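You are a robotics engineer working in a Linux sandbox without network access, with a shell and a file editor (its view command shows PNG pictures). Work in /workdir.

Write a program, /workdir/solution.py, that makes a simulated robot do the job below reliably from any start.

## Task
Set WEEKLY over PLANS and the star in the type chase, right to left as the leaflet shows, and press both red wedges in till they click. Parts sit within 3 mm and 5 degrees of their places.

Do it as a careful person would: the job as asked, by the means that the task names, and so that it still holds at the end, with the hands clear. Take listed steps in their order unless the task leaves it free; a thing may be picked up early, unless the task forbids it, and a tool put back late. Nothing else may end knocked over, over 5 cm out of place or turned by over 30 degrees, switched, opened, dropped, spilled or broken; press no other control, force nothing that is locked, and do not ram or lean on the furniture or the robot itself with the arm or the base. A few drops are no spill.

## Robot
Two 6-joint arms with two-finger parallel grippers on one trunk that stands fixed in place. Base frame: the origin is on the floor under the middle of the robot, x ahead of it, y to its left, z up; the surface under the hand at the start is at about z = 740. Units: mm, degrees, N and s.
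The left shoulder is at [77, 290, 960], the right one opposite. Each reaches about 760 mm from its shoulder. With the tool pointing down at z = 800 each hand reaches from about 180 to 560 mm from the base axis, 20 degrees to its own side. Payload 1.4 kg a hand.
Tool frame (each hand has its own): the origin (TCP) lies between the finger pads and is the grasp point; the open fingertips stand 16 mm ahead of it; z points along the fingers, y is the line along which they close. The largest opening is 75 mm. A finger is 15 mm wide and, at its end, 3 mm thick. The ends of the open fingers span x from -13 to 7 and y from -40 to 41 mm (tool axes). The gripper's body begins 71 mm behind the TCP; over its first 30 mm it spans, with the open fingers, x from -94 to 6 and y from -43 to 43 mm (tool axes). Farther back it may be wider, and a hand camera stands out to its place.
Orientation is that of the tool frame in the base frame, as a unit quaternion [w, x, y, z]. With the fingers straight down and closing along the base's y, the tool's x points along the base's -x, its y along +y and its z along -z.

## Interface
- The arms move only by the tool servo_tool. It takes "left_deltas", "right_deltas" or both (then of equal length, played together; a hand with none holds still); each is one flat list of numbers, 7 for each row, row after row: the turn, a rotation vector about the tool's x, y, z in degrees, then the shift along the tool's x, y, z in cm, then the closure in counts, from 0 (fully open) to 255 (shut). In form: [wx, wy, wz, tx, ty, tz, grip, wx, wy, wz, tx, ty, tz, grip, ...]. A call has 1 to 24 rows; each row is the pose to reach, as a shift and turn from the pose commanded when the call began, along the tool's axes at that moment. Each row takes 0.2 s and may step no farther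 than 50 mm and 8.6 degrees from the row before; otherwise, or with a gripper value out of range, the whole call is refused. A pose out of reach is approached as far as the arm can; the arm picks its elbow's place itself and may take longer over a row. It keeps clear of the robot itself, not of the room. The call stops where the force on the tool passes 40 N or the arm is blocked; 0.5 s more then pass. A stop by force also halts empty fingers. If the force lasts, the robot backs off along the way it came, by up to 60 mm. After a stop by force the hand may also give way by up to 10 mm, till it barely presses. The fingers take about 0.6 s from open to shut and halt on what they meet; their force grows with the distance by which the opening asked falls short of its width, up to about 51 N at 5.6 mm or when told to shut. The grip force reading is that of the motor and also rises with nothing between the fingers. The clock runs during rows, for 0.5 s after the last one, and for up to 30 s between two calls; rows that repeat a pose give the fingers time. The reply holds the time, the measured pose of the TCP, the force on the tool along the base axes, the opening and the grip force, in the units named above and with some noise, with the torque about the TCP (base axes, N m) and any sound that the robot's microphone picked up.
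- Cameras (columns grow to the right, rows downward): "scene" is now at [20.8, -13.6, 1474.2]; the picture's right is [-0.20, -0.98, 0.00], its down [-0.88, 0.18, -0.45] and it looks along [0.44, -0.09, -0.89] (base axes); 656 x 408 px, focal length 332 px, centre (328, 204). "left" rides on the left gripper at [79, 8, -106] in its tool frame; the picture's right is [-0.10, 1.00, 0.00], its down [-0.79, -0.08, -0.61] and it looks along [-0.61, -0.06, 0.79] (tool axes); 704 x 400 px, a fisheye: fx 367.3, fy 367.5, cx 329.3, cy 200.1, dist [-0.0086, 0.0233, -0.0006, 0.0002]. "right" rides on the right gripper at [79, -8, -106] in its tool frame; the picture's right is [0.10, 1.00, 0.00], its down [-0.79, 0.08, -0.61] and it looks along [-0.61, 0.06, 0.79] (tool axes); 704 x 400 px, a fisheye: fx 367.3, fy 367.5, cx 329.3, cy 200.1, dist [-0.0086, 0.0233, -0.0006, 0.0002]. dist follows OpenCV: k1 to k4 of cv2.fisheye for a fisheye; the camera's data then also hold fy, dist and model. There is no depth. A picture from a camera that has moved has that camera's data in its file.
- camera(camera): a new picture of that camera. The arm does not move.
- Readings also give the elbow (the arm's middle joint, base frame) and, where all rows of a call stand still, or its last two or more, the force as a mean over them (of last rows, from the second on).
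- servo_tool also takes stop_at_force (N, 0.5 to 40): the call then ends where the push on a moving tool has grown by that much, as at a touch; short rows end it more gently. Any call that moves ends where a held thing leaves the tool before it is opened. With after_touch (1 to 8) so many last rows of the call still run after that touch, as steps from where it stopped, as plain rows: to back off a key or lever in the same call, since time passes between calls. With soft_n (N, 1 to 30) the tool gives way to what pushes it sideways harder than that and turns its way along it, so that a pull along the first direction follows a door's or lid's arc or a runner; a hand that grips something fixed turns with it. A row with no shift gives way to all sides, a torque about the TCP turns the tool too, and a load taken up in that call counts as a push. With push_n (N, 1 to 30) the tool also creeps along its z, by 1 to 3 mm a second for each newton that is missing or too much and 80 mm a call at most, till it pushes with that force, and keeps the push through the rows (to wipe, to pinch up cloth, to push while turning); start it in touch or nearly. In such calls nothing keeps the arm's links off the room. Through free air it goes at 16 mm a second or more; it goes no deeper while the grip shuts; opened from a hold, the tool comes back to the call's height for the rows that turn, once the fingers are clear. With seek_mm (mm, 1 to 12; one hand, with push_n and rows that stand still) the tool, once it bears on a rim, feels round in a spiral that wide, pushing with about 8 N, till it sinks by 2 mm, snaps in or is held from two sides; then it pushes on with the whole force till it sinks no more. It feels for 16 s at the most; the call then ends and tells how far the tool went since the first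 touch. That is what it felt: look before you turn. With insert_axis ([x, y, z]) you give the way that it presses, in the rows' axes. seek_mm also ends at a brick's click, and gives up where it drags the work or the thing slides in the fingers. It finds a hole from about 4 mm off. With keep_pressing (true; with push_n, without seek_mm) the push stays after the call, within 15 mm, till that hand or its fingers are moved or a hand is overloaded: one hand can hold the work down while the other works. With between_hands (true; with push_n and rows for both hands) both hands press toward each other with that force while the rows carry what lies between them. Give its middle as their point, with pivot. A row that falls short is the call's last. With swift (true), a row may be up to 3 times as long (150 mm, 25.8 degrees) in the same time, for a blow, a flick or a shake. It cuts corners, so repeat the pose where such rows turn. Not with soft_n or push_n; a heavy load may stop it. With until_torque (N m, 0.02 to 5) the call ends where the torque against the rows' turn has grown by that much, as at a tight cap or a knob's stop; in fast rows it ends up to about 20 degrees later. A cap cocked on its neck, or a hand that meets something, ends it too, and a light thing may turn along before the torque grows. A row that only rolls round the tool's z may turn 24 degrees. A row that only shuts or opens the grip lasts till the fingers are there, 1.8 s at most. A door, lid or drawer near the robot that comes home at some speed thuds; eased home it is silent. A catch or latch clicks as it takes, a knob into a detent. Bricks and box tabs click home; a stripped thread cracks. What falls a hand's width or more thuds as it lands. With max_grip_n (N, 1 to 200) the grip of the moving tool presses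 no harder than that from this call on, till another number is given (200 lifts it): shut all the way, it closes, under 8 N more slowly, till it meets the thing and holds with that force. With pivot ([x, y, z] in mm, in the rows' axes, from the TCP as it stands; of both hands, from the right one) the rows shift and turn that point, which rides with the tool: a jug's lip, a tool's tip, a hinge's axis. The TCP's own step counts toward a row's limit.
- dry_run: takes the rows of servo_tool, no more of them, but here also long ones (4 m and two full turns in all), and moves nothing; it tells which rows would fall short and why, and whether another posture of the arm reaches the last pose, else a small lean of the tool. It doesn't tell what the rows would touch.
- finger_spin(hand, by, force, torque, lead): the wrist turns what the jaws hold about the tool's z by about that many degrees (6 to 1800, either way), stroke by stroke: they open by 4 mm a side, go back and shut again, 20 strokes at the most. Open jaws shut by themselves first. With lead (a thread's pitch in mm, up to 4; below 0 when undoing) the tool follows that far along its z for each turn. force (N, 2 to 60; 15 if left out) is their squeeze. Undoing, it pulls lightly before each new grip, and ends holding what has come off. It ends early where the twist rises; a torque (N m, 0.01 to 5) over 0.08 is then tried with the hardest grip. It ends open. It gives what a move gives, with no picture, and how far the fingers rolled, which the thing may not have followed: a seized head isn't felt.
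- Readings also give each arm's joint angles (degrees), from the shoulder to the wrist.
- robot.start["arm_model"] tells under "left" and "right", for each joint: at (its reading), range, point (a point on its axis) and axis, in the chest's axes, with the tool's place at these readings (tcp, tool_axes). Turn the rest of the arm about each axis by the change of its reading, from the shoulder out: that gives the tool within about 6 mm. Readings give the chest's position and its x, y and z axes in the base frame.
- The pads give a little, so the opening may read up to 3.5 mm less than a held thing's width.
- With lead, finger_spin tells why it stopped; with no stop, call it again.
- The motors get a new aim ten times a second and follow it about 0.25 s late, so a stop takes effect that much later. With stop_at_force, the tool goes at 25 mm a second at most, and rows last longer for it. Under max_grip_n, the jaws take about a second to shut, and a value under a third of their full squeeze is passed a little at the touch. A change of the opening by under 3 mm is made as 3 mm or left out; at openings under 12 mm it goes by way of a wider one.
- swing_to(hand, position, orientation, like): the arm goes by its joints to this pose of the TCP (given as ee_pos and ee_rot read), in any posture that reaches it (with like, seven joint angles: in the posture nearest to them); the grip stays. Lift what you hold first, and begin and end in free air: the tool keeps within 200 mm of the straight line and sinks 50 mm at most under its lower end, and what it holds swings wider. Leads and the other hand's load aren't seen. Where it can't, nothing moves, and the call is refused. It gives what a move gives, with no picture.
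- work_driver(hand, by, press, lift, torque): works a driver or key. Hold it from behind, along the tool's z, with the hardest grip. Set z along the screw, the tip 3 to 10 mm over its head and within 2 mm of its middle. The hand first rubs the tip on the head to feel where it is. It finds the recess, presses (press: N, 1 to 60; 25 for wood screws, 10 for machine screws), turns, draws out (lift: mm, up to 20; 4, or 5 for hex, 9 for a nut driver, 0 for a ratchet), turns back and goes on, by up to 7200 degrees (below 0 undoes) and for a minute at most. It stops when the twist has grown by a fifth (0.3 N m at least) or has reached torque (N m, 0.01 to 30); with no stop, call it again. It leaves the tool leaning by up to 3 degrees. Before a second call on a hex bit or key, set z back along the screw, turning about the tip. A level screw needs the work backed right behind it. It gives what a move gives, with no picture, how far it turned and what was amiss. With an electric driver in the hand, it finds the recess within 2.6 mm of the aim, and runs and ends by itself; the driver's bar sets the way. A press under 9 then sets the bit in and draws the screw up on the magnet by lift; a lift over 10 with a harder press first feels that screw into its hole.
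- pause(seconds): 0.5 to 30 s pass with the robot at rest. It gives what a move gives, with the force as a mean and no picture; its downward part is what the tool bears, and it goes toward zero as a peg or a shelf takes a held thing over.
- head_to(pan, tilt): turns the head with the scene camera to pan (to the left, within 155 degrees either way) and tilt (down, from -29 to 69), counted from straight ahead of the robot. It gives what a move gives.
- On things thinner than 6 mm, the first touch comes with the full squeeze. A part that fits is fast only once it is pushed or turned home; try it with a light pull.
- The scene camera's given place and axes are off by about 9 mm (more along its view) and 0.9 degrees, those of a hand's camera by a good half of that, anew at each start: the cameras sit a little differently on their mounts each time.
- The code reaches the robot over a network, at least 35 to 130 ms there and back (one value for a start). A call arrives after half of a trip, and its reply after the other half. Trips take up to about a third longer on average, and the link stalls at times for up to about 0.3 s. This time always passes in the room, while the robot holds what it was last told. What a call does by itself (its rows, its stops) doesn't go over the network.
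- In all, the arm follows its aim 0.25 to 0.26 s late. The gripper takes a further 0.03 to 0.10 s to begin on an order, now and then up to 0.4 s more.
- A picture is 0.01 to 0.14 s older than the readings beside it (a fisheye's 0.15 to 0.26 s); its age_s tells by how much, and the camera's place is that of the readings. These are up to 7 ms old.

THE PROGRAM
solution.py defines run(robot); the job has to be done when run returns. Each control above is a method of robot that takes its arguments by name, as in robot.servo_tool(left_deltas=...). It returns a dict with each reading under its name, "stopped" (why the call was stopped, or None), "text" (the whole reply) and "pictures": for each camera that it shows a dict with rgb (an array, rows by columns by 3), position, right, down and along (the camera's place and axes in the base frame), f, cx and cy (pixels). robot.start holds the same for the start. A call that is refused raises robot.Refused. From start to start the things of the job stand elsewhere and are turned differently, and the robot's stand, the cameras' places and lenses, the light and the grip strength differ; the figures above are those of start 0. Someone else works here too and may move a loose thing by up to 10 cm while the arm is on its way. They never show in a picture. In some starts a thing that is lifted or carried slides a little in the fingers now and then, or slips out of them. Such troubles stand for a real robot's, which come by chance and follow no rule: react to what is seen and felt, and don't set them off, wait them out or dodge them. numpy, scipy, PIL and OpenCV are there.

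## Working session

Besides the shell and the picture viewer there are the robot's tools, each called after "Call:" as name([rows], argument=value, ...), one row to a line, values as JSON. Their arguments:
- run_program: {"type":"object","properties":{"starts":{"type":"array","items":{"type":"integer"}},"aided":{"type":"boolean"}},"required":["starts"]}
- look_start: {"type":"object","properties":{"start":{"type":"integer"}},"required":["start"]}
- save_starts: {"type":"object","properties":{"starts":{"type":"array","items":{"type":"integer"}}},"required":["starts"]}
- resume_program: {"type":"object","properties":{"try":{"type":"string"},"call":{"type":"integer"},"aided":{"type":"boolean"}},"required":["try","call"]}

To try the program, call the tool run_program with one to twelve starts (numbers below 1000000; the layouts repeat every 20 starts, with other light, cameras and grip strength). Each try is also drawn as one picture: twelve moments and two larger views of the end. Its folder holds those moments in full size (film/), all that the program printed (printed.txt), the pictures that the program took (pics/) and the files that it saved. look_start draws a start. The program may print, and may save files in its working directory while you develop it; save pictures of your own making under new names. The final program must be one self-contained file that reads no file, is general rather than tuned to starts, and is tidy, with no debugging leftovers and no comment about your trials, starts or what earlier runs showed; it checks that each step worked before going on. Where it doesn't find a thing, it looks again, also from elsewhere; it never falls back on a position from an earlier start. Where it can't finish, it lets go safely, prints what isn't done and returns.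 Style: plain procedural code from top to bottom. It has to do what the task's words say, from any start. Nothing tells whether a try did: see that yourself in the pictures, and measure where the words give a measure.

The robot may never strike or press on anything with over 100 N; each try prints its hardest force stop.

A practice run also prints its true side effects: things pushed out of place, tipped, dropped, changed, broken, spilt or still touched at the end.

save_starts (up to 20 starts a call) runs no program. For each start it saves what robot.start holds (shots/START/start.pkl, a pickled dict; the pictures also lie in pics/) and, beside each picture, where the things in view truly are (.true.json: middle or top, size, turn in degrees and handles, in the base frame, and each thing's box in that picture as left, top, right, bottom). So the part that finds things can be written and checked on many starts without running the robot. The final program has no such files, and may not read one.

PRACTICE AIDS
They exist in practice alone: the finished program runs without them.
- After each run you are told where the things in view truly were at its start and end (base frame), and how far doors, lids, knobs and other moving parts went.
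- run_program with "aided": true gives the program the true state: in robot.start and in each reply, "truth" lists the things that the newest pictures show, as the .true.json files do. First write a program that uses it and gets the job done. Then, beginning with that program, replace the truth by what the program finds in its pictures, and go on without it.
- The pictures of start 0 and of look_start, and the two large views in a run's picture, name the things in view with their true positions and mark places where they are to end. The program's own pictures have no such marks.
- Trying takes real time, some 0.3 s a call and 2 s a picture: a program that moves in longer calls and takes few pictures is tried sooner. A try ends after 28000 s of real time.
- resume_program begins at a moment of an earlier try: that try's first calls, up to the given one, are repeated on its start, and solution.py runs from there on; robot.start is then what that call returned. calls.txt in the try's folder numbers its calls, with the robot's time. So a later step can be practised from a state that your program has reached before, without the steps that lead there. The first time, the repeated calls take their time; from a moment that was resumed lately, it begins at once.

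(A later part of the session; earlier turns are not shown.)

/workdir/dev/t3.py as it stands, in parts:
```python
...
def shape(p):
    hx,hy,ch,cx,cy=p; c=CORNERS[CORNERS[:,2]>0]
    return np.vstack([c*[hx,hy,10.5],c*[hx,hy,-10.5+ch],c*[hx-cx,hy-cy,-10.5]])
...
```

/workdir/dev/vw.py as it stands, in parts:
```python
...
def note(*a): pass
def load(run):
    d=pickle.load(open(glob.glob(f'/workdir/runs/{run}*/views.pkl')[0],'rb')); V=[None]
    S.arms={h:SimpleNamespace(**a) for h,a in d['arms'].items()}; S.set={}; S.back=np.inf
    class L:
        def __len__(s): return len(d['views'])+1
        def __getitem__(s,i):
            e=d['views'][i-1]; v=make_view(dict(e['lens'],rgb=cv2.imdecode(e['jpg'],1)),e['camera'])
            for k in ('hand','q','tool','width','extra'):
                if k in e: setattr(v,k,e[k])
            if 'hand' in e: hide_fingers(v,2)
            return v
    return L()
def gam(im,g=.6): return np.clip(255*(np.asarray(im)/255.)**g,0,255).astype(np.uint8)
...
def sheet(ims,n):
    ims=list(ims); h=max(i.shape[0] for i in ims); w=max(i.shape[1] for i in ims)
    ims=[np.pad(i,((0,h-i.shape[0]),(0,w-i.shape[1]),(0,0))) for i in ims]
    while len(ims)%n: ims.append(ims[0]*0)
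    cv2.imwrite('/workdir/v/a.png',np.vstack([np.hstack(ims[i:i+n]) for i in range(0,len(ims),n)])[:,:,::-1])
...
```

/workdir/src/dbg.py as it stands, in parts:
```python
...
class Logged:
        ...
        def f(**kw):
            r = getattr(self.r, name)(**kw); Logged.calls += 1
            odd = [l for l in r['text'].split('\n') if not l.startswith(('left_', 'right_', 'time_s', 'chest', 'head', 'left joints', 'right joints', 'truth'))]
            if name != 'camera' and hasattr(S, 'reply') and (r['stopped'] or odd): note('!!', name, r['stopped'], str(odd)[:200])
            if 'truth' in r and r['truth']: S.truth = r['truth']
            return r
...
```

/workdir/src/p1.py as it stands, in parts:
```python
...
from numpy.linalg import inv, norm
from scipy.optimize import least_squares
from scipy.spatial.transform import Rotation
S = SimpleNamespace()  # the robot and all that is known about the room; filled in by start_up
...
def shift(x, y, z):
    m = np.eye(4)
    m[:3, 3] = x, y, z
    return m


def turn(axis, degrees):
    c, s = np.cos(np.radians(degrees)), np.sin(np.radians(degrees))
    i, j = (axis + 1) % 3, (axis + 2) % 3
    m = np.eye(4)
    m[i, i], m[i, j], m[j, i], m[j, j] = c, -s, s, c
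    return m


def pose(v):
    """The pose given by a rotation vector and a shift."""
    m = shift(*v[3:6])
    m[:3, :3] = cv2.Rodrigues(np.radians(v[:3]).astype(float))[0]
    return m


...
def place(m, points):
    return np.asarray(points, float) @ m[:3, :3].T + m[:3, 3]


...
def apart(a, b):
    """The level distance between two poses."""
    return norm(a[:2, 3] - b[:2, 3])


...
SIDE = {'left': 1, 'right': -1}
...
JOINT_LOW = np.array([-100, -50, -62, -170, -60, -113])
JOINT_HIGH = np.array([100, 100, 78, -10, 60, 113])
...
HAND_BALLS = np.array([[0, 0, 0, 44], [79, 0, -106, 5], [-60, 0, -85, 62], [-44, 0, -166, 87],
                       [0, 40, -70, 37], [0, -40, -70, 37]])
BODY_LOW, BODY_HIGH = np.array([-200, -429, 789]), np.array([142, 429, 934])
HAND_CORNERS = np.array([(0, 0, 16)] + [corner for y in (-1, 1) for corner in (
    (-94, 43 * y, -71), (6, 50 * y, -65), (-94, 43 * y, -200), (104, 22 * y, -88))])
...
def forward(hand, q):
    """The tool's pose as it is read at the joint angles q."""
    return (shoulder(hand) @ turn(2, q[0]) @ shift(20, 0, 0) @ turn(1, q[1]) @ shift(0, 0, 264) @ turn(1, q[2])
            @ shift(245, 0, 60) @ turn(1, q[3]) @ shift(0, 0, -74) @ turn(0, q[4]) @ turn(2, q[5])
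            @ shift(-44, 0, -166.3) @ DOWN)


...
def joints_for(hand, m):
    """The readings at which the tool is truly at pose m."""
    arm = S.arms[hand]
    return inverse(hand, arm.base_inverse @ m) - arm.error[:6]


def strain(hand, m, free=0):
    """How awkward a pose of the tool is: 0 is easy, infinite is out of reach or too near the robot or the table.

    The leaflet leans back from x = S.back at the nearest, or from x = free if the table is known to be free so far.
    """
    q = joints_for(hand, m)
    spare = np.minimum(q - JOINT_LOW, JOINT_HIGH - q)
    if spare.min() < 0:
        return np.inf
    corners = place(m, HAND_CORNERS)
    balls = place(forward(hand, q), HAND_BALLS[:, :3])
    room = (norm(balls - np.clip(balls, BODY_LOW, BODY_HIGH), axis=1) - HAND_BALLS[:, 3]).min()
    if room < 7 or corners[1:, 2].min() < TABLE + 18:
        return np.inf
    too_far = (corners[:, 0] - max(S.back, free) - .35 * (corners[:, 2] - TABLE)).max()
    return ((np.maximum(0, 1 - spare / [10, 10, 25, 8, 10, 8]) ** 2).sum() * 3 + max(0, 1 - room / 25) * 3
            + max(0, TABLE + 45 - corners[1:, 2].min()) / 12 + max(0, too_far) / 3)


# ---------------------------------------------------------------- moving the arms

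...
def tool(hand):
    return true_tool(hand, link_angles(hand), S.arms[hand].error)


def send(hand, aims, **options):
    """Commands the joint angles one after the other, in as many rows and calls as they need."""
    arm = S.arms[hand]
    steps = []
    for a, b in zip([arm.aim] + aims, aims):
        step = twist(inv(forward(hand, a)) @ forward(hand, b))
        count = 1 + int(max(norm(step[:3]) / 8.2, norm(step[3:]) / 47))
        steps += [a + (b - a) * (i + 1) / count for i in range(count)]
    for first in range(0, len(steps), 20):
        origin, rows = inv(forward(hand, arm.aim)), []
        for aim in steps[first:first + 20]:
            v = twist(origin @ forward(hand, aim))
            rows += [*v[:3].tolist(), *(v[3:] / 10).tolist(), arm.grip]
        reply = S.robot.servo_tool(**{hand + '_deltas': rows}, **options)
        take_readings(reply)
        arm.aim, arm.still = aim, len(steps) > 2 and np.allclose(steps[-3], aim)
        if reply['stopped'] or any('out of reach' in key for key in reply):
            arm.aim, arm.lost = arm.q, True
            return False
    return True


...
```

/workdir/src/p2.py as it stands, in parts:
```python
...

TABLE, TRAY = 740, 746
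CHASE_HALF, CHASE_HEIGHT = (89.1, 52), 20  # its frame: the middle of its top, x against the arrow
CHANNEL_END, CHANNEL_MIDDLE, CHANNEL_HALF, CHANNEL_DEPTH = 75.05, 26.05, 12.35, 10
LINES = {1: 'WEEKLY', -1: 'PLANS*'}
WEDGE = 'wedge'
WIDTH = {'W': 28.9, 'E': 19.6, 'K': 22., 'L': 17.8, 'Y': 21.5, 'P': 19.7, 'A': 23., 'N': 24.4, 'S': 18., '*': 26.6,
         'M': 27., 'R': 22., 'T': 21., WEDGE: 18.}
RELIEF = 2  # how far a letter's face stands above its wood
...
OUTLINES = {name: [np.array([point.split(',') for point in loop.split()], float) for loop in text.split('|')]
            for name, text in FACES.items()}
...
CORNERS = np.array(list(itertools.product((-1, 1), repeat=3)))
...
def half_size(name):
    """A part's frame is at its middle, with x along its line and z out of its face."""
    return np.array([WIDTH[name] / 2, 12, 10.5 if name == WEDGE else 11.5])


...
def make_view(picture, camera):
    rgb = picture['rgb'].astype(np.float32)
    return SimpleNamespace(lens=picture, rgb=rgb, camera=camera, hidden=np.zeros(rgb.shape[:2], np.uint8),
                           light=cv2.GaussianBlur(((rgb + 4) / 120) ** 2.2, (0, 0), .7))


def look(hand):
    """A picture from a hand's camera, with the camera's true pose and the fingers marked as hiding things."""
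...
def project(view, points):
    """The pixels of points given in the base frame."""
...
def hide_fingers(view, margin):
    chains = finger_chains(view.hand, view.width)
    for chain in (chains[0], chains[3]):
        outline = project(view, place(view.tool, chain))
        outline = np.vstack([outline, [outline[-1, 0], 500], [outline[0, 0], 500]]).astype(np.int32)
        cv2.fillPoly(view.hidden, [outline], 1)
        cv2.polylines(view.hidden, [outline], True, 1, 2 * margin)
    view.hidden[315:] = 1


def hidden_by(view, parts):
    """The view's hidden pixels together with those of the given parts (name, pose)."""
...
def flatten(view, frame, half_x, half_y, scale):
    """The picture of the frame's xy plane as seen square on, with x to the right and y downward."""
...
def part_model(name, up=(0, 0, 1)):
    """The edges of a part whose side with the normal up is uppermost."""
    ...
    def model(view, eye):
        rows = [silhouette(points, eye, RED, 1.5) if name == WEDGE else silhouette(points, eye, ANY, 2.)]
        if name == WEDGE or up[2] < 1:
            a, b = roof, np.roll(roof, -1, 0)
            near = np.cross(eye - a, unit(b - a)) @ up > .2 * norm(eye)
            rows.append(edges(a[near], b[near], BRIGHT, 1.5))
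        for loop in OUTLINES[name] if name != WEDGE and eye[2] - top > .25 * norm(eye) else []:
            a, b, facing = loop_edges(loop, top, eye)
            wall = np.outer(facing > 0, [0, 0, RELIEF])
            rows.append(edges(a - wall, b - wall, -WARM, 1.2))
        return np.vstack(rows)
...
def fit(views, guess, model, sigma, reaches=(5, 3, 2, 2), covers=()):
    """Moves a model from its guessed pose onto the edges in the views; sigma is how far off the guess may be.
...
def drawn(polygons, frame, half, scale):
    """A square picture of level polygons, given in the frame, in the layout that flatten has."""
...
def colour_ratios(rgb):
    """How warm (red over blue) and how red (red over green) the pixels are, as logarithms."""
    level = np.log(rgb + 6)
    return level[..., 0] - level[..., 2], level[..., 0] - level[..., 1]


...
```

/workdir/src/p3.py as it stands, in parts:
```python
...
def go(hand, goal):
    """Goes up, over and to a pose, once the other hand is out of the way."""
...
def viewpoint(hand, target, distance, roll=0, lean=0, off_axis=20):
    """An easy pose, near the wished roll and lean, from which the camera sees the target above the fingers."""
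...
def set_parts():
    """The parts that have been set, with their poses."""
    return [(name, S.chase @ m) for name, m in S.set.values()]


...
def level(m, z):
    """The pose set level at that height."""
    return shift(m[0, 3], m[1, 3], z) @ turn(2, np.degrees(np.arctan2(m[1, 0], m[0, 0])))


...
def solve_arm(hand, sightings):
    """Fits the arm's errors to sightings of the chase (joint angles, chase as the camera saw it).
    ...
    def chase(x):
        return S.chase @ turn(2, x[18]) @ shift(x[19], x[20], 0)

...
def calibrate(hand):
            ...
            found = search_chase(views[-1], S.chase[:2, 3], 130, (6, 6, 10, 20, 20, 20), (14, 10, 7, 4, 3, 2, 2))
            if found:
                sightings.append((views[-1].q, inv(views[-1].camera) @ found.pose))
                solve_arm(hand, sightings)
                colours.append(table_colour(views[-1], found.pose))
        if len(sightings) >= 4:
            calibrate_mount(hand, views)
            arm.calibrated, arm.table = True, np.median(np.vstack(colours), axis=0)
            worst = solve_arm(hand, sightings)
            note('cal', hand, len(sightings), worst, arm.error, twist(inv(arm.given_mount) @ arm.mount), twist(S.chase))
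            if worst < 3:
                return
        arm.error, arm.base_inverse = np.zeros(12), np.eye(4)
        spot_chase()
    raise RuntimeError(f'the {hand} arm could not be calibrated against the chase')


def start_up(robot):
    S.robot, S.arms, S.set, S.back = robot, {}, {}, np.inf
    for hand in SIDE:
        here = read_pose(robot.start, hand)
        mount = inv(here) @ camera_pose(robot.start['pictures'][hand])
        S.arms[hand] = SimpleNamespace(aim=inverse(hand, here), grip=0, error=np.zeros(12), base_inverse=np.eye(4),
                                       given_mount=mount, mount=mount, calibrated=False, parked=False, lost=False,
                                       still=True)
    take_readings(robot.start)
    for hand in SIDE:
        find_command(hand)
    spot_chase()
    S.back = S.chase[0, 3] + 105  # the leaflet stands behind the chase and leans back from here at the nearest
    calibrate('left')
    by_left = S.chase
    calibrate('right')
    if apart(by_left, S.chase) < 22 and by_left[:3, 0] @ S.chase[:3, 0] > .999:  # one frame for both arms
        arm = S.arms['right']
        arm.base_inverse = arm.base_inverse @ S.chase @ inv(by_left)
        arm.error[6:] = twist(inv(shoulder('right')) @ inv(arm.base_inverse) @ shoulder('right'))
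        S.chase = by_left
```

View /workdir/v/a.png

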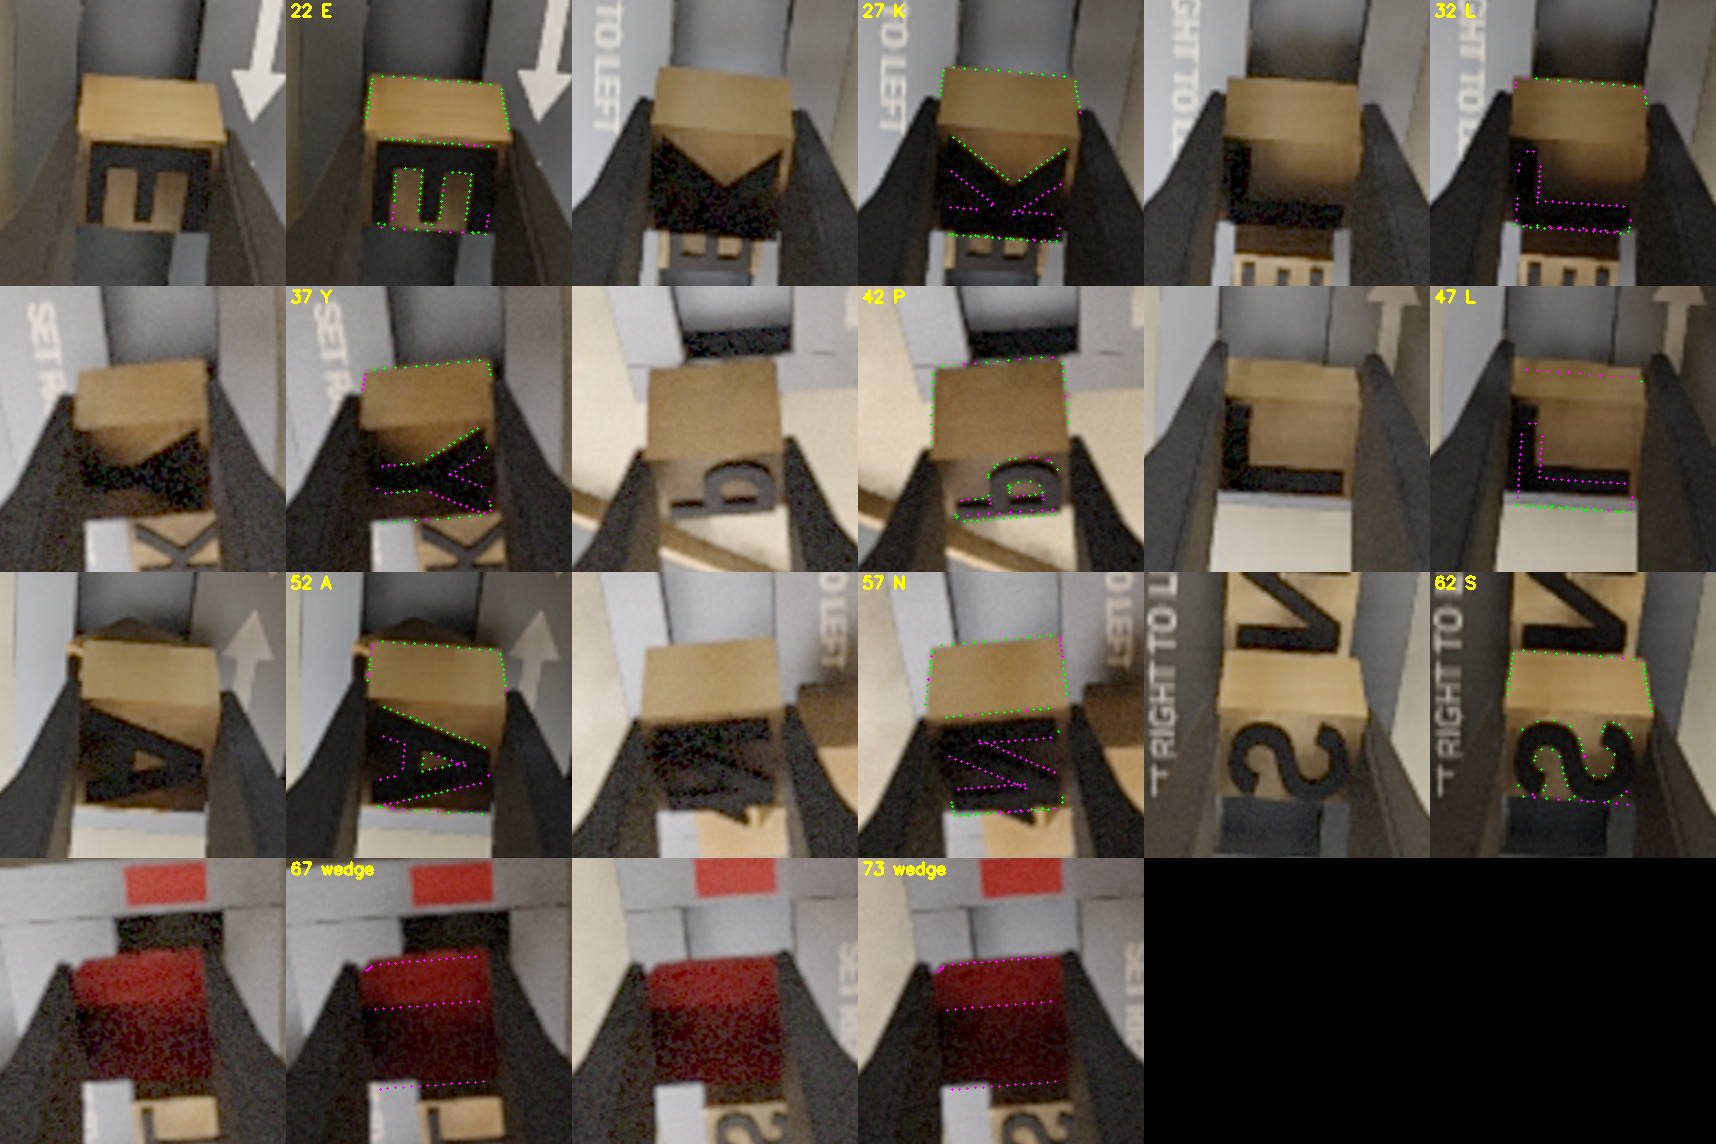

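```bash
cd /workdir/src; python3 - <<'E'
s=open('p2.py').read()
s=s.replace("WEDGE = 'wedge'\n","WEDGE, BLANK = 'wedge', 'blank'  # a blank is a block whose face is not uppermost\n")
s=s.replace("'M': 27., 'R': 22., 'T': 21., WEDGE: 18.}","'M': 27., 'R': 22., 'T': 21., WEDGE: 18., BLANK: 21.}")
s=s.replace("if name == WEDGE or up[2] < 1:","if name not in OUTLINES or up[2] < 1:")
s=s.replace("for loop in OUTLINES[name] if name != WEDGE and eye[2] - top > .25 * norm(eye) else []:","for loop in OUTLINES.get(name, []) if eye[2] - top > .25 * norm(eye) else []:")
open('p2.py','w').write(s)

s=open('p1.py').read()
a=s.index("def strain("); b=s.index("# ---------------------------------------------------------------- moving the arms")
s=s[:a]+'''def strain(hand, m):
    """How awkward a pose of the tool is: 0 is easy, infinite is out of reach or too near the robot or the table."""
    q = joints_for(hand, m)
    spare = np.minimum(q - JOINT_LOW, JOINT_HIGH - q)
    if spare.min() < 0:
        return np.inf
    corners = place(m, HAND_CORNERS)
    balls = place(forward(hand, q), HAND_BALLS[:, :3])
    room = (norm(balls - np.clip(balls, BODY_LOW, BODY_HIGH), axis=1) - HAND_BALLS[:, 3]).min()
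    if room < 7 or corners[1:, 2].min() < TABLE + 16:
        return np.inf
    too_far = (corners[:, 0] - np.interp(corners[:, 1], MAP_Y, S.back) - LEAFLET_LEAN * (corners[:, 2] - TABLE)).max()
    return ((np.maximum(0, 1 - spare / [10, 10, 25, 8, 10, 8]) ** 2).sum() * 3 + max(0, 1 - room / 25) * 3
            + max(0, TABLE + 45 - corners[1:, 2].min()) / 12 + max(0, too_far + 12) ** 2 / 50)


'''+s[b:]
s=s.replace("""            arm.aim, arm.lost = arm.q, True
""","""            arm.aim, arm.lost, arm.stopped_at = arm.q, True, tool(hand)
""")
open('p1.py','w').write(s)

s=open('p2.py').read()
s=s.replace("TABLE, TRAY = 740, 746\n","""TABLE, TRAY = 740, 746
CELL = 4  # of the map of the table, whose rows run along x
MAP_X, MAP_Y = np.arange(140, 741, CELL), np.arange(-600, 601, CELL)
LEAFLET_LEAN = .3
""")
open('p2.py','w').write(s)

s=open('p3.py').read()
s=s.replace("S.robot, S.arms, S.set, S.back = robot, {}, {}, np.inf","""S.robot, S.arms, S.set, S.parts = robot, {}, {}, []
    S.votes = np.zeros((len(MAP_Y), len(MAP_X), 3), int)
    S.back = S.paper = np.full(len(MAP_Y), 1e3)""")
s=s.replace("    S.back = S.chase[0, 3] + 105  # the leaflet stands behind the chase and leans back from here at the nearest\n","    find_leaflet()\n")
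s=s.replace("                                       still=True)","                                       still=True, stopped_at=None)")
open('p3.py','w').write(s)
E
cat > p4.py <<'E'
# ---------------------------------------------------------------- the map of the table

def tints(view, rgb):
    """How much warmer and redder than the table the pixels are."""
    return np.subtract(colour_ratios(rgb), np.reshape(colour_ratios(S.arms[view.hand].table), (2, 1, 1)))


def map_table(view):
    """Adds the view's votes to the map: bare table, bare tray or the leaflet's paper."""
    hidden = hidden_by(view, set_parts())
    outline = project(view, place(S.chase, CORNERS * [94, 57, 12] - [0, 0, 10]))
    cv2.fillConvexPoly(hidden, cv2.convexHull(outline.astype(np.int32)), 1)
    soft = SimpleNamespace(lens=view.lens, camera=view.camera, hidden=hidden,
                           rgb=cv2.GaussianBlur(view.rgb, (0, 0), 1.3))
    rgb, seen = flatten(soft, shift(MAP_X.mean(), 0, TABLE + 1), np.ptp(MAP_X) / 2, MAP_Y[-1], 1 / CELL)
    x, y, z = view.camera[:3, 3]
    near = np.ones((3, 3))
    seen = cv2.erode(np.uint8(seen & (np.hypot(MAP_X - x, MAP_Y[:, None] - y) < 1.7 * (z - TABLE))), near) > 0
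    (warm, red), light = tints(view, rgb), np.log(rgb.mean(2) + 6)
    even = seen & (cv2.morphologyEx(light, cv2.MORPH_GRADIENT, near) < .14)
    table = even & (abs(warm) < .09) & (abs(red) < .06)
    if table.sum() > 150:
        light, grey = light - np.median(light[table]), abs(red - .3 * warm) < .09
        S.votes += np.dstack([table & (light > -.45), even & grey & (warm < -.2) & (abs(light + 1) < .5),
                              seen & grey & (warm < -.13) & (light > -.25)])
        find_leaflet()


def mapped(kind):
    return (S.votes.argmax(2) == kind) & S.votes.any(2)


def find_leaflet():
    """Where the leaflet's foot is in each row of the map, and how far the hands may go there."""
    paper = mapped(2) & (MAP_X > S.chase[0, 3] + 50) & (abs(MAP_Y - S.chase[1, 3]) < 330)[:, None]
    paper = cv2.morphologyEx(np.uint8(paper), cv2.MORPH_OPEN, np.ones((7, 2))) > 0
    bare = cv2.morphologyEx(np.uint8(mapped(0)), cv2.MORPH_OPEN, np.ones((3, 3))) > 0
    foot = np.where(paper.any(1), MAP_X[paper.argmax(1)] - CELL, 1e3)
    unseen = np.where(abs(MAP_Y - S.chase[1, 3]) < 280, S.chase[0, 3] + 120, 700)
    back = np.where(paper.any(1), foot, np.maximum(unseen, (bare * MAP_X).max(1)))
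    S.paper, S.back = (minimum_filter1d(median_filter(edge, 7), 9) for edge in (foot, back))


def on_leaflet(point):
    return point[0] > np.interp(point[1], MAP_Y, S.paper)


def floors(point):
    """The heights at which a thing may rest at this point, the likeliest first."""
    x, y, _ = abs(place(inv(S.chase), point))
    top = TABLE + CHASE_HEIGHT
    if x < CHASE_HALF[0] and y < CHASE_HALF[1]:
        return [top - CHANNEL_DEPTH, top] if abs(y - CHANNEL_MIDDLE) < 9 else [top]
    weight = np.outer(np.exp(-((MAP_Y - point[1]) / 17) ** 2), np.exp(-((MAP_X - point[0]) / 17) ** 2))
    return [TRAY, TABLE] if weight[mapped(1)].sum() > weight[mapped(0)].sum() else [TABLE, TRAY]


def free_spots():
    """Level places with room for a part and the fingers, those in the middle first."""
    spots = []
    for kind, z in (0, TABLE), (1, TRAY):
        bare = cv2.morphologyEx(np.uint8(mapped(kind)), cv2.MORPH_CLOSE, np.ones((2, 2)))
        rows, columns = np.nonzero(cv2.distanceTransform(bare, cv2.DIST_L2, 3) * CELL > (30, 24)[kind])
        spots.append(np.c_[MAP_X[columns], MAP_Y[rows], np.full(len(rows), z)])
    spots = np.vstack(spots).astype(float)
    off_chase = norm(np.maximum(abs(place(inv(S.chase), spots)[:, :2]) - CHASE_HALF, 0), axis=1)
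    spots = spots[(off_chase > 34) & (spots[:, 0] > 230) & (spots[:, 0] < np.interp(spots[:, 1], MAP_Y, S.back) - 50)]
    for part in S.parts:
        spots = spots[norm(spots[:, :2] - part.pose[:2, 3], axis=1) > 50]
    spots, chosen = spots[norm((spots[:, :2] - [380, 0]) * [.7, 1], axis=1).argsort()], []
    while len(spots) and len(chosen) < 36:
        chosen.append(spots[0])
        spots = spots[norm(spots - spots[0], axis=1) > 28 + abs(spots[0, 1]) / 6]
    return chosen


# ---------------------------------------------------------------- finding the parts

STAMPS = {name: -drawn(loops, np.eye(4), 15, 1.25)[5:-5, 19 - int(WIDTH[name] * .62):20 + int(WIDTH[name] * .62)]
          for name, loops in OUTLINES.items()}
SIDES_UP = [turn(0, 0), turn(0, 90), turn(0, -90), turn(1, 90), turn(1, -90), turn(0, 180)]
TURNS = [turn(2, yaw) @ side for side in SIDES_UP for yaw in (0, 90, 180, 270)]  # all the ways a box can rest


def well_seen(view, points, margin=19):
    """Whether a part at each of the points would be seen whole, and steeply enough to be read."""
    pixels, sight = project(view, points), view.camera[:3, 3] - points
    column, row = np.clip(np.round(pixels), 0, np.array(view.hidden.shape[::-1]) - 1).astype(int).T
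    distance = norm(sight, axis=-1)
    return ((view.room[row, column] * distance / view.lens['f'] > margin) & (sight[..., 2] > .65 * distance)
            & (distance < 400))


def blobs(view):
    """The places where something has the size and colour of a loose part, and whether it is red."""
    scale, eye = .7, view.camera[:3, 3]
    frame, reach = shift(eye[0], eye[1], TABLE + 17), round(.15 * (eye[2] - TABLE)) * 10
    rgb, seen = flatten(SimpleNamespace(**{**vars(view), 'hidden': hidden_by(view, set_parts())}), frame, reach,
                        reach, scale)
    warm, red = tints(view, cv2.GaussianBlur(rgb, (0, 0), .7))
    wood = cv2.morphologyEx(np.uint8((warm > .13) & (red < .6) & seen), cv2.MORPH_CLOSE,
                            cv2.getStructuringElement(cv2.MORPH_ELLIPSE, (7, 7)))
    found = []
    for is_red, mask, least in (True, np.uint8((red > .6) & seen), 6.8), (False, wood, 7.5):
        depth = cv2.GaussianBlur(cv2.distanceTransform(mask, cv2.DIST_L2, 3) / scale, (0, 0), 1.5)
        peaks = (depth == cv2.dilate(depth, np.ones((15, 15)))) & (depth > least) & (depth < 21)
        for row, column in sorted(np.argwhere(peaks), key=lambda peak: -depth[tuple(peak)]):
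            point = place(frame, [column / scale - reach, row / scale - reach, 0])
            if all(norm(point - other) > 15 for other, _ in found):
                found.append((point, is_red))
    return found


def read_face(view, centre):
    """Matches the letters' faces with the picture around a point: (match, name, pose of the face), best first."""
    frame = shift(*centre)
    rgb, _ = flatten(view, frame, 40, 40, 1.25)
    patch = np.log(np.maximum(rgb[..., 0] - .6 * rgb[..., 2], 0) + 8)
    found = []
    for yaw in range(0, 360, 10):
        turned = cv2.warpAffine(patch, cv2.getRotationMatrix2D((50, 50), yaw, 1), (101, 101))[18:-18, 18:-18]
        for name, stamp in STAMPS.items():
            match = cv2.matchTemplate(turned, stamp, cv2.TM_CCOEFF_NORMED)
            _, best, _, at = cv2.minMaxLoc(match)
            found.append((best, name, yaw, (np.array(at) - (np.array(match.shape[::-1]) - 1) / 2) / 1.25))
    found.sort(key=lambda f: -f[0])
    chosen = []
    for best, name, yaw, at in found[:40]:
        m = frame @ turn(2, yaw) @ shift(*at, 0)
        if best > found[0][0] - .13 and all(name != other or m[:2, 0] @ o[:2, 0] < .85 for _, other, o in chosen):
            chosen.append((best, name, m))
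    return chosen[:5]


def reach_down(name, m):
    """How far a part that is turned as in m reaches below its middle."""
    return abs(m[2, :3]) @ half_size(name)


def rest_on(view, name, m, floor):
    """The part's pose, moved along the line of sight till the part rests on the floor."""
    sight = view.camera[:3, 3] - m[:3, 3]
    return shift(*sight * (floor + reach_down(name, m) - m[2, 3]) / sight[2]) @ m


def fit_part(view, name, guess, sigma=(.5, .5, 10, 5, 5, 1.5), reaches=(5, 3, 2, 2), covers=(), axes=np.eye(4)):
    """Fits a part; sigma goes by the given axes: three turns, then three shifts."""
    frame = shift(*guess[:3, 3] - axes[:3, 3]) @ axes
    turned, model = inv(frame) @ guess, part_model(name, guess[2, :3])

    def turned_model(_, eye):
        rows = model(view, place(inv(turned), eye))
        return np.c_[place(turned, rows[:, :3]), place(turned, rows[:, 3:6]), rows[:, 6:]]

    found = fit([view], frame, turned_model, sigma, reaches, covers)
    found.name, found.pose, found.score = name, found.pose @ turned, found.share
    found.sure, found.distance = False, norm(view.camera[:3, 3] - guess[:3, 3])
    return found


def best(fits):
    return max(fits, key=lambda found: found.score, default=None)


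def read_letter(view, point):
    """The upright letter at this point, if there is one."""
    fits, levels = [], floors(point)
    for match, name, face in read_face(view, [point[0], point[1], levels[0] + 23]):
        for floor in levels if match > .6 else []:
            sight = view.camera[:3, 3] - face[:3, 3]
            guess = shift(*sight * (floor - levels[0]) / sight[2]) @ face @ shift(0, 0, -half_size(name)[2])
            fits.append(fit_part(view, name, guess, reaches=(4, 3, 2, 2)))
            fits[-1].score += match - .05 * (floor != levels[0])
    found = best(fits)
    if found and found.score > 1.1 and found.share > .36:
        found.sure = True
        return found


def rough_box(view, name, point):
    """The rough pose of a wedge or a blank block at this point."""
    reach = 8 if norm(view.camera[:3, 3] - point) < 260 else 5
    return best(fit_part(view, name, rest_on(view, name, shift(*point) @ turn(2, yaw), floors(point)[0]),
                         (.5, .5, 20, 8, 8, 1), (reach, 5, 3, 2, 2)) for yaw in range(0, 180, 30))


def take_stock(view):
    """Brings the map and the list of loose parts up to date with a view."""
    map_table(view)
    for point, red in blobs(view):
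        if on_leaflet(point) or not well_seen(view, point, 13):
            continue
        part = rough_box(view, WEDGE, point) if red else read_letter(view, point) or rough_box(view, BLANK, point)
        if part.name == BLANK and (part.share < .42 or not well_seen(view, part.pose[:3, 3])):
            continue
        twins = [old for old in S.parts if apart(old.pose, part.pose) < 16]
        if not any(outranks(old, part) for old in twins):
            S.parts = [old for old in S.parts if not any(old is twin for twin in twins)] + [part]
    S.parts = [part for part in S.parts if not on_leaflet(part.pose[:3, 3])]


def outranks(old, new):
    """Whether an earlier sighting at the same place is the better one."""
    if (old.name == WEDGE) != (new.name == WEDGE):
        return old.name == WEDGE and new.name == BLANK
    if old.sure != new.sure:
        return old.sure
    return old.distance < .8 * new.distance


def forget(part):
    S.parts = [other for other in S.parts if other is not part]


def survey(done, centre=(400, 0), radius=1e3):
    """Looks over the table around a point, from as few places as will do, until done() holds."""
    cells = np.array([(x, y, TABLE + 20.) for x in range(180, 660, 24) for y in range(-552, 553, 24)])
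    cells = cells[norm(cells[:, :2] - centre, axis=1) < radius]
    cells = cells[norm(cells[:, :2] - centre, axis=1).argsort()]
    options = []
    for hand, arm in S.arms.items():
        for x, y in itertools.product(range(220, 640, 80), range(-80, 520, 80)):
            target = np.array([x, y * SIDE[hand], TABLE + 20.])
            for roll, distance in ((0, 330), (90, 270), (-90, 270)) if norm(target[:2] - centre) < radius + 60 else ():
                goal = viewpoint(hand, target, distance, roll, 12 * (roll == 0), 22)
                if goal is not None:
                    view = SimpleNamespace(**{**vars(arm.open_view), 'camera': goal @ arm.mount})
                    options.append((hand, goal, well_seen(view, cells, 24)))
    worth = np.linspace(1, .4, len(cells))
    while options and not done():
        worth[cells[:, 0] > np.interp(cells[:, 1], MAP_Y, S.paper) - 10] = 0
        gains = [worth[covered].sum() * (.5 if S.arms[hand].parked else 1) for hand, _, covered in options]
        if max(gains) < .8:
            break
        hand, goal, _ = options.pop(int(np.argmax(gains)))
        if strain(hand, goal) < 10:
            S.arms[hand].grip = 0
            go(hand, goal)
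            view = look(hand)
            take_stock(view)
            worth[well_seen(view, cells)] = 0
            note('survey', hand, goal[:3, 3], max(gains), ' '.join(p.name for p in S.parts))


def inspect(part, name):
    """Works out from close by, and from several sides, how a wedge or a block with no face in sight lies."""
    point, views, scores = part.pose[:3, 3], [], 0
    forget(part)
    for roll in 0, 100, -100:
        goals = {hand: viewpoint(hand, point, 190, roll, -12, 23) for hand in SIDE}
        hands = [hand for hand in SIDE if goals[hand] is not None]
        if not hands:
            continue
        hand = min(hands, key=lambda h: strain(h, goals[h]) + 2 * S.arms[h].parked - SIDE[h] * point[1] / 100)
        S.arms[hand].grip = 0
        go(hand, goals[hand])
        view = look(hand)
        if not views:
            near = [p for p, red in blobs(view) if red == (name == WEDGE) and norm((p - point)[:2]) < 22]
            if not near or name != WEDGE and read_letter(view, near[0]):
                take_stock(view)
                return
            box = rough_box(view, part.name if part.name == WEDGE else BLANK, near[0])
            point, tops = box.pose[:3, 3], TURNS[4 * (name != WEDGE):]
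            guesses = [rest_on(view, name, level(box.pose, point[2]) @ m, floor)
                       for floor in floors(point) for m in tops]
            scores = np.array([-.04 * (i >= len(tops)) - .03 * (m[2, 2] < -.5) for i, m in enumerate(guesses)])
        fits = [fit_part(view, name, guess, (.5, .5, 8, 3, 3, 1)) for guess in guesses]
        scores = scores + [found.share for found in fits]
        views.append(fits)
        guesses = [found.pose for found in views[0]]
        upright = np.array([m[2, 2] > .5 for m in guesses])
        note('inspect', name, hand, [(round(scores[i], 2), guesses[i][2, :3].round().astype(int).tolist()) for i in np.argsort(-scores)[:6]])
        if name == WEDGE and scores[upright].max() > max(.6, scores[~upright].max() + .12):
            break
    if views and scores.max() > .25 * len(views):
        found = views[0][scores.argmax()]
        found.sure = True
        S.parts.append(found)
E
python3 - <<'E'
s=open('/workdir/src/p1.py').read()
s=s.replace("from scipy.optimize import least_squares","from scipy.ndimage import median_filter, minimum_filter1d\nfrom scipy.optimize import least_squares")
open('/workdir/src/p1.py','w').write(s)
s=open('/workdir/src/p2.py').read()
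s=s.replace("""    view.hidden[315:] = 1
""","""    view.hidden[315:] = 1
    view.room = cv2.distanceTransform(np.pad(1 - view.hidden[1:-1, 1:-1], 1), cv2.DIST_L2, 3)  # to the nearest of those
""")
open('/workdir/src/p2.py','w').write(s)
s=open('/workdir/src/p3.py').read()
s=s.replace("""            worst = solve_arm(hand, sightings)
""","""            worst = solve_arm(hand, sightings)
            arm.open_view = make_view(views[0].lens, tool(hand) @ arm.mount)
            arm.open_view.hand, arm.open_view.tool, arm.open_view.width = hand, tool(hand), 75
            hide_fingers(arm.open_view, 2)
""")
open('/workdir/src/p3.py','w').write(s)
s=open('/workdir/dev/vw.py').read()
s=s.replace("S.set={}; S.back=np.inf","S.set={}; S.parts=[]; S.votes=np.zeros((len(MAP_Y),len(MAP_X),3),int); S.back=S.paper=np.full(len(MAP_Y),1e3)")
open('/workdir/dev/vw.py','w').write(s)
E
cd ../dev; cat > t2.py <<'E'
from vw import *
run=sys.argv[1]; V=load(run); T,S.chase=pickle.load(open(f'/workdir/runs/{run}/truth.pkl','rb'))
T=[t for t in T if t['name'] in WIDTH]; t0=time.time(); ever=[]
for i in range(18,len(V)):
    take_stock(V[i])
    for p in S.parts:
        if not any(p is e for e in ever):
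            ever.append(p); t=min(T,key=lambda t:norm(p.pose[:2,3]-t['centre'][:2])); d=norm(p.pose[:2,3]-t['centre'][:2])
            if d>10 or t['name']!=p.name and not t['tilt']: print(' odd',i,p.name,t['name'],round(d),p.pose[:3,3].round(),round(p.score,2),round(p.distance))
print(run,(time.time()-t0)/(len(V)-18),len(S.parts),'spots',len(free_spots()),'back',S.back[::15].astype(int))
out=[]
for p in S.parts:
    t=min(T,key=lambda t:norm(p.pose[:2,3]-t['centre'][:2]))
    out.append('%s/%s %.2f dz%.0f'%(p.name,t['name'],p.share,p.pose[2,3]-t['centre'][2]))
print(out)
E
export OMP_NUM_THREADS=1 OPENBLAS_NUM_THREADS=1; (python3 t2.py 009_start7; python3 t2.py 009_start10) > /tmp/a 2>&1 & (python3 t2.py 009_start18; python3 t2.py 009_start12) > /tmp/b 2>&1; wait; cat /tmp/a /tmp/b
```

```text
 odd 44 T P 11 [423.  66. 752.] 1.17 311
 odd 46 T P 11 [422.  66. 752.] 1.12 306
 odd 47 T P 12 [423.  67. 752.] 1.15 304
009_start7 0.25176040331522626 17 spots 36 back [740 740 740 740 740 660 660 656 656 652 652 652 648 740 740 740 740 740 700 700 700]
['R/R 0.42 dz-1', 'K/K 0.54 dz-0', 'M/M 0.57 dz-1', 'E/E 0.56 dz-1', 'A/A 0.60 dz-0', 'L/L 0.68 dz-0', 'blank/S 0.45 dz3', 'L/L 0.57 dz1', 'W/W 0.73 dz-1', '*/* 0.66 dz-1', 'E/E 0.64 dz-1', 'P/P 0.64 dz-0', 'N/N 0.68 dz0', 'T/T 0.73 dz-0', 'Y/Y 0.84 dz0', 'wedge/wedge 0.73 dz1', 'wedge/wedge 0.57 dz1']
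009_start10 0.17542711010685674 16 spots 36 back [740 740 740 740 740 684 544 540 540 532 528 528 524 520 696 740 740 740 740 700 700]
['A/A 0.69 dz-0', 'M/M 0.58 dz-1', 'L/L 0.62 dz-0', 'L/L 0.47 dz-1', 'R/R 0.58 dz-1', 'K/K 0.61 dz-0', 'S/S 0.63 dz-1', 'E/E 0.67 dz-1', 'E/E 0.54 dz-1', 'N/N 0.65 dz-1', 'P/P 0.60 dz-0', 'wedge/wedge 0.53 dz1', '*/* 0.72 dz-0', 'T/T 0.61 dz1', 'W/W 0.49 dz0', 'wedge/wedge 0.27 dz1']
 odd 75 wedge wedge 64 [324.  15. 750.] 0.2 187
009_start18 0.2626976279889123 18 spots 36 back [740 740 740 740 740 644 640 632 632 628 624 620 620 740 740 740 740 740 700 700 700]
['S/S 0.58 dz-1', 'R/R 0.46 dz-1', 'A/A 0.75 dz-0', 'M/M 0.63 dz-1', 'K/K 0.58 dz-0', 'L/L 0.74 dz-0', 'E/E 0.67 dz-1', 'L/L 0.69 dz6', 'Y/Y 0.58 dz-1', 'wedge/wedge 0.33 dz1', 'blank/E 0.45 dz1', 'T/T 0.56 dz-2', 'W/W 0.64 dz-2', 'wedge/wedge 0.64 dz-1', 'P/P 0.63 dz-2', '*/* 0.59 dz-2', 'wedge/wedge 0.20 dz0', 'N/N 0.52 dz-1']
009_start12 0.21945450883923154 17 spots 36 back [740 740 740 740 740 596 576 576 580 580 580 584 584 604 740 740 740 740 740 700 700]
['A/A 0.58 dz-0', 'M/M 0.49 dz-7', 'L/L 0.46 dz-0', 'R/R 0.53 dz-1', 'S/S 0.54 dz-1', 'L/L 0.46 dz-1', 'K/K 0.66 dz-0', 'E/E 0.74 dz-0', '*/* 0.75 dz-0', 'W/W 0.61 dz-2', 'P/P 0.52 dz-1', 'E/E 0.74 dz-2', 'T/T 0.53 dz1', 'wedge/wedge 0.48 dz1', 'Y/Y 0.58 dz0', 'N/N 0.65 dz1', 'wedge/wedge 0.33 dz1']
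```

```bash
cd /workdir/dev; export OMP_NUM_THREADS=1 OPENBLAS_NUM_THREADS=1; cat > t1.py <<'E'
from vw import *
ims=[]
for run,i,c in (('009_start10',48,(204,317)),('009_start10',68,(204,317)),('009_start10',71,(204,317)),('009_start7',44,(424,55)),('009_start7',95,(424,55)),('009_start7',75,(424,55)),('009_start18',75,(324,15)),('009_start18',24,(303,165))):
    V=load(run); v=V[i]
    rgb,seen=flatten(v,shift(*c,757),60,60,1.7); warm,red=tints(v,cv2.GaussianBlur(rgb,(0,0),1.6))
    light=np.log((rgb.mean(2)+6)/(S.arms[v.hand].table.mean()+6))
    g=lambda a:np.dstack([np.clip(a,0,255).astype(np.uint8)]*3)
    ims+= [gam(rgb),g(128+warm*200),g(128+red*200),g(255+light*100)]
    print(run,i,S.arms[v.hand].table,[ (warm[y,x].round(2),red[y,x].round(2),light[y,x].round(2)) for y,x in ((20,10),(100,10),(180,10))])
sheet(ims,8)
E
python3 t1.py | sed 's/np.float[0-9]*//g'
```

```text
009_start10 48 [131.64 111.5   81.41] [((-0.18), (-0.01), (-1.58)), ((-0.27), (-0.04), (-1.79)), ((0.14), (0.01), (-0.62))]
009_start10 68 [131.64 111.5   81.41] [((-0.26), (-0.07), (-2.68)), ((-0.05), (0.01), (-2.2)), ((-0.08), (0.02), (-2.01))]
009_start10 71 [131.64 111.5   81.41] [((-0.3), (-0.06), (-1.93)), ((-0.19), (-0.02), (-2.34)), ((-0.26), (-0.09), (-2.33))]
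009_start7 44 [112.52  97.63  70.66] [((0.51), (0.2), (-0.37)), ((0.81), (0.28), (-1.07)), ((-0.29), (-0.05), (-0.95))]
009_start7 95 [143.81 137.07 107.69] [((0.06), (0.02), (-0.06)), ((0.06), (0.0), (-0.15)), ((-0.35), (-0.12), (-1.21))]
009_start7 75 [143.81 137.07 107.69] [((0.05), (-0.01), (-1.91)), ((-0.01), (-0.0), (-0.11)), ((-0.35), (-0.11), (-1.23))]
009_start18 75 [114.35  95.71  72.99] [((0.02), (0.0), (0.25)), ((0.02), (0.0), (0.21)), ((0.0), (-0.01), (0.2))]
009_start18 24 [120.07 106.01  82.  ] [((0.11), (0.07), (-0.77)), ((0.1), (0.06), (-0.51)), ((0.14), (0.07), (-0.54))]
```

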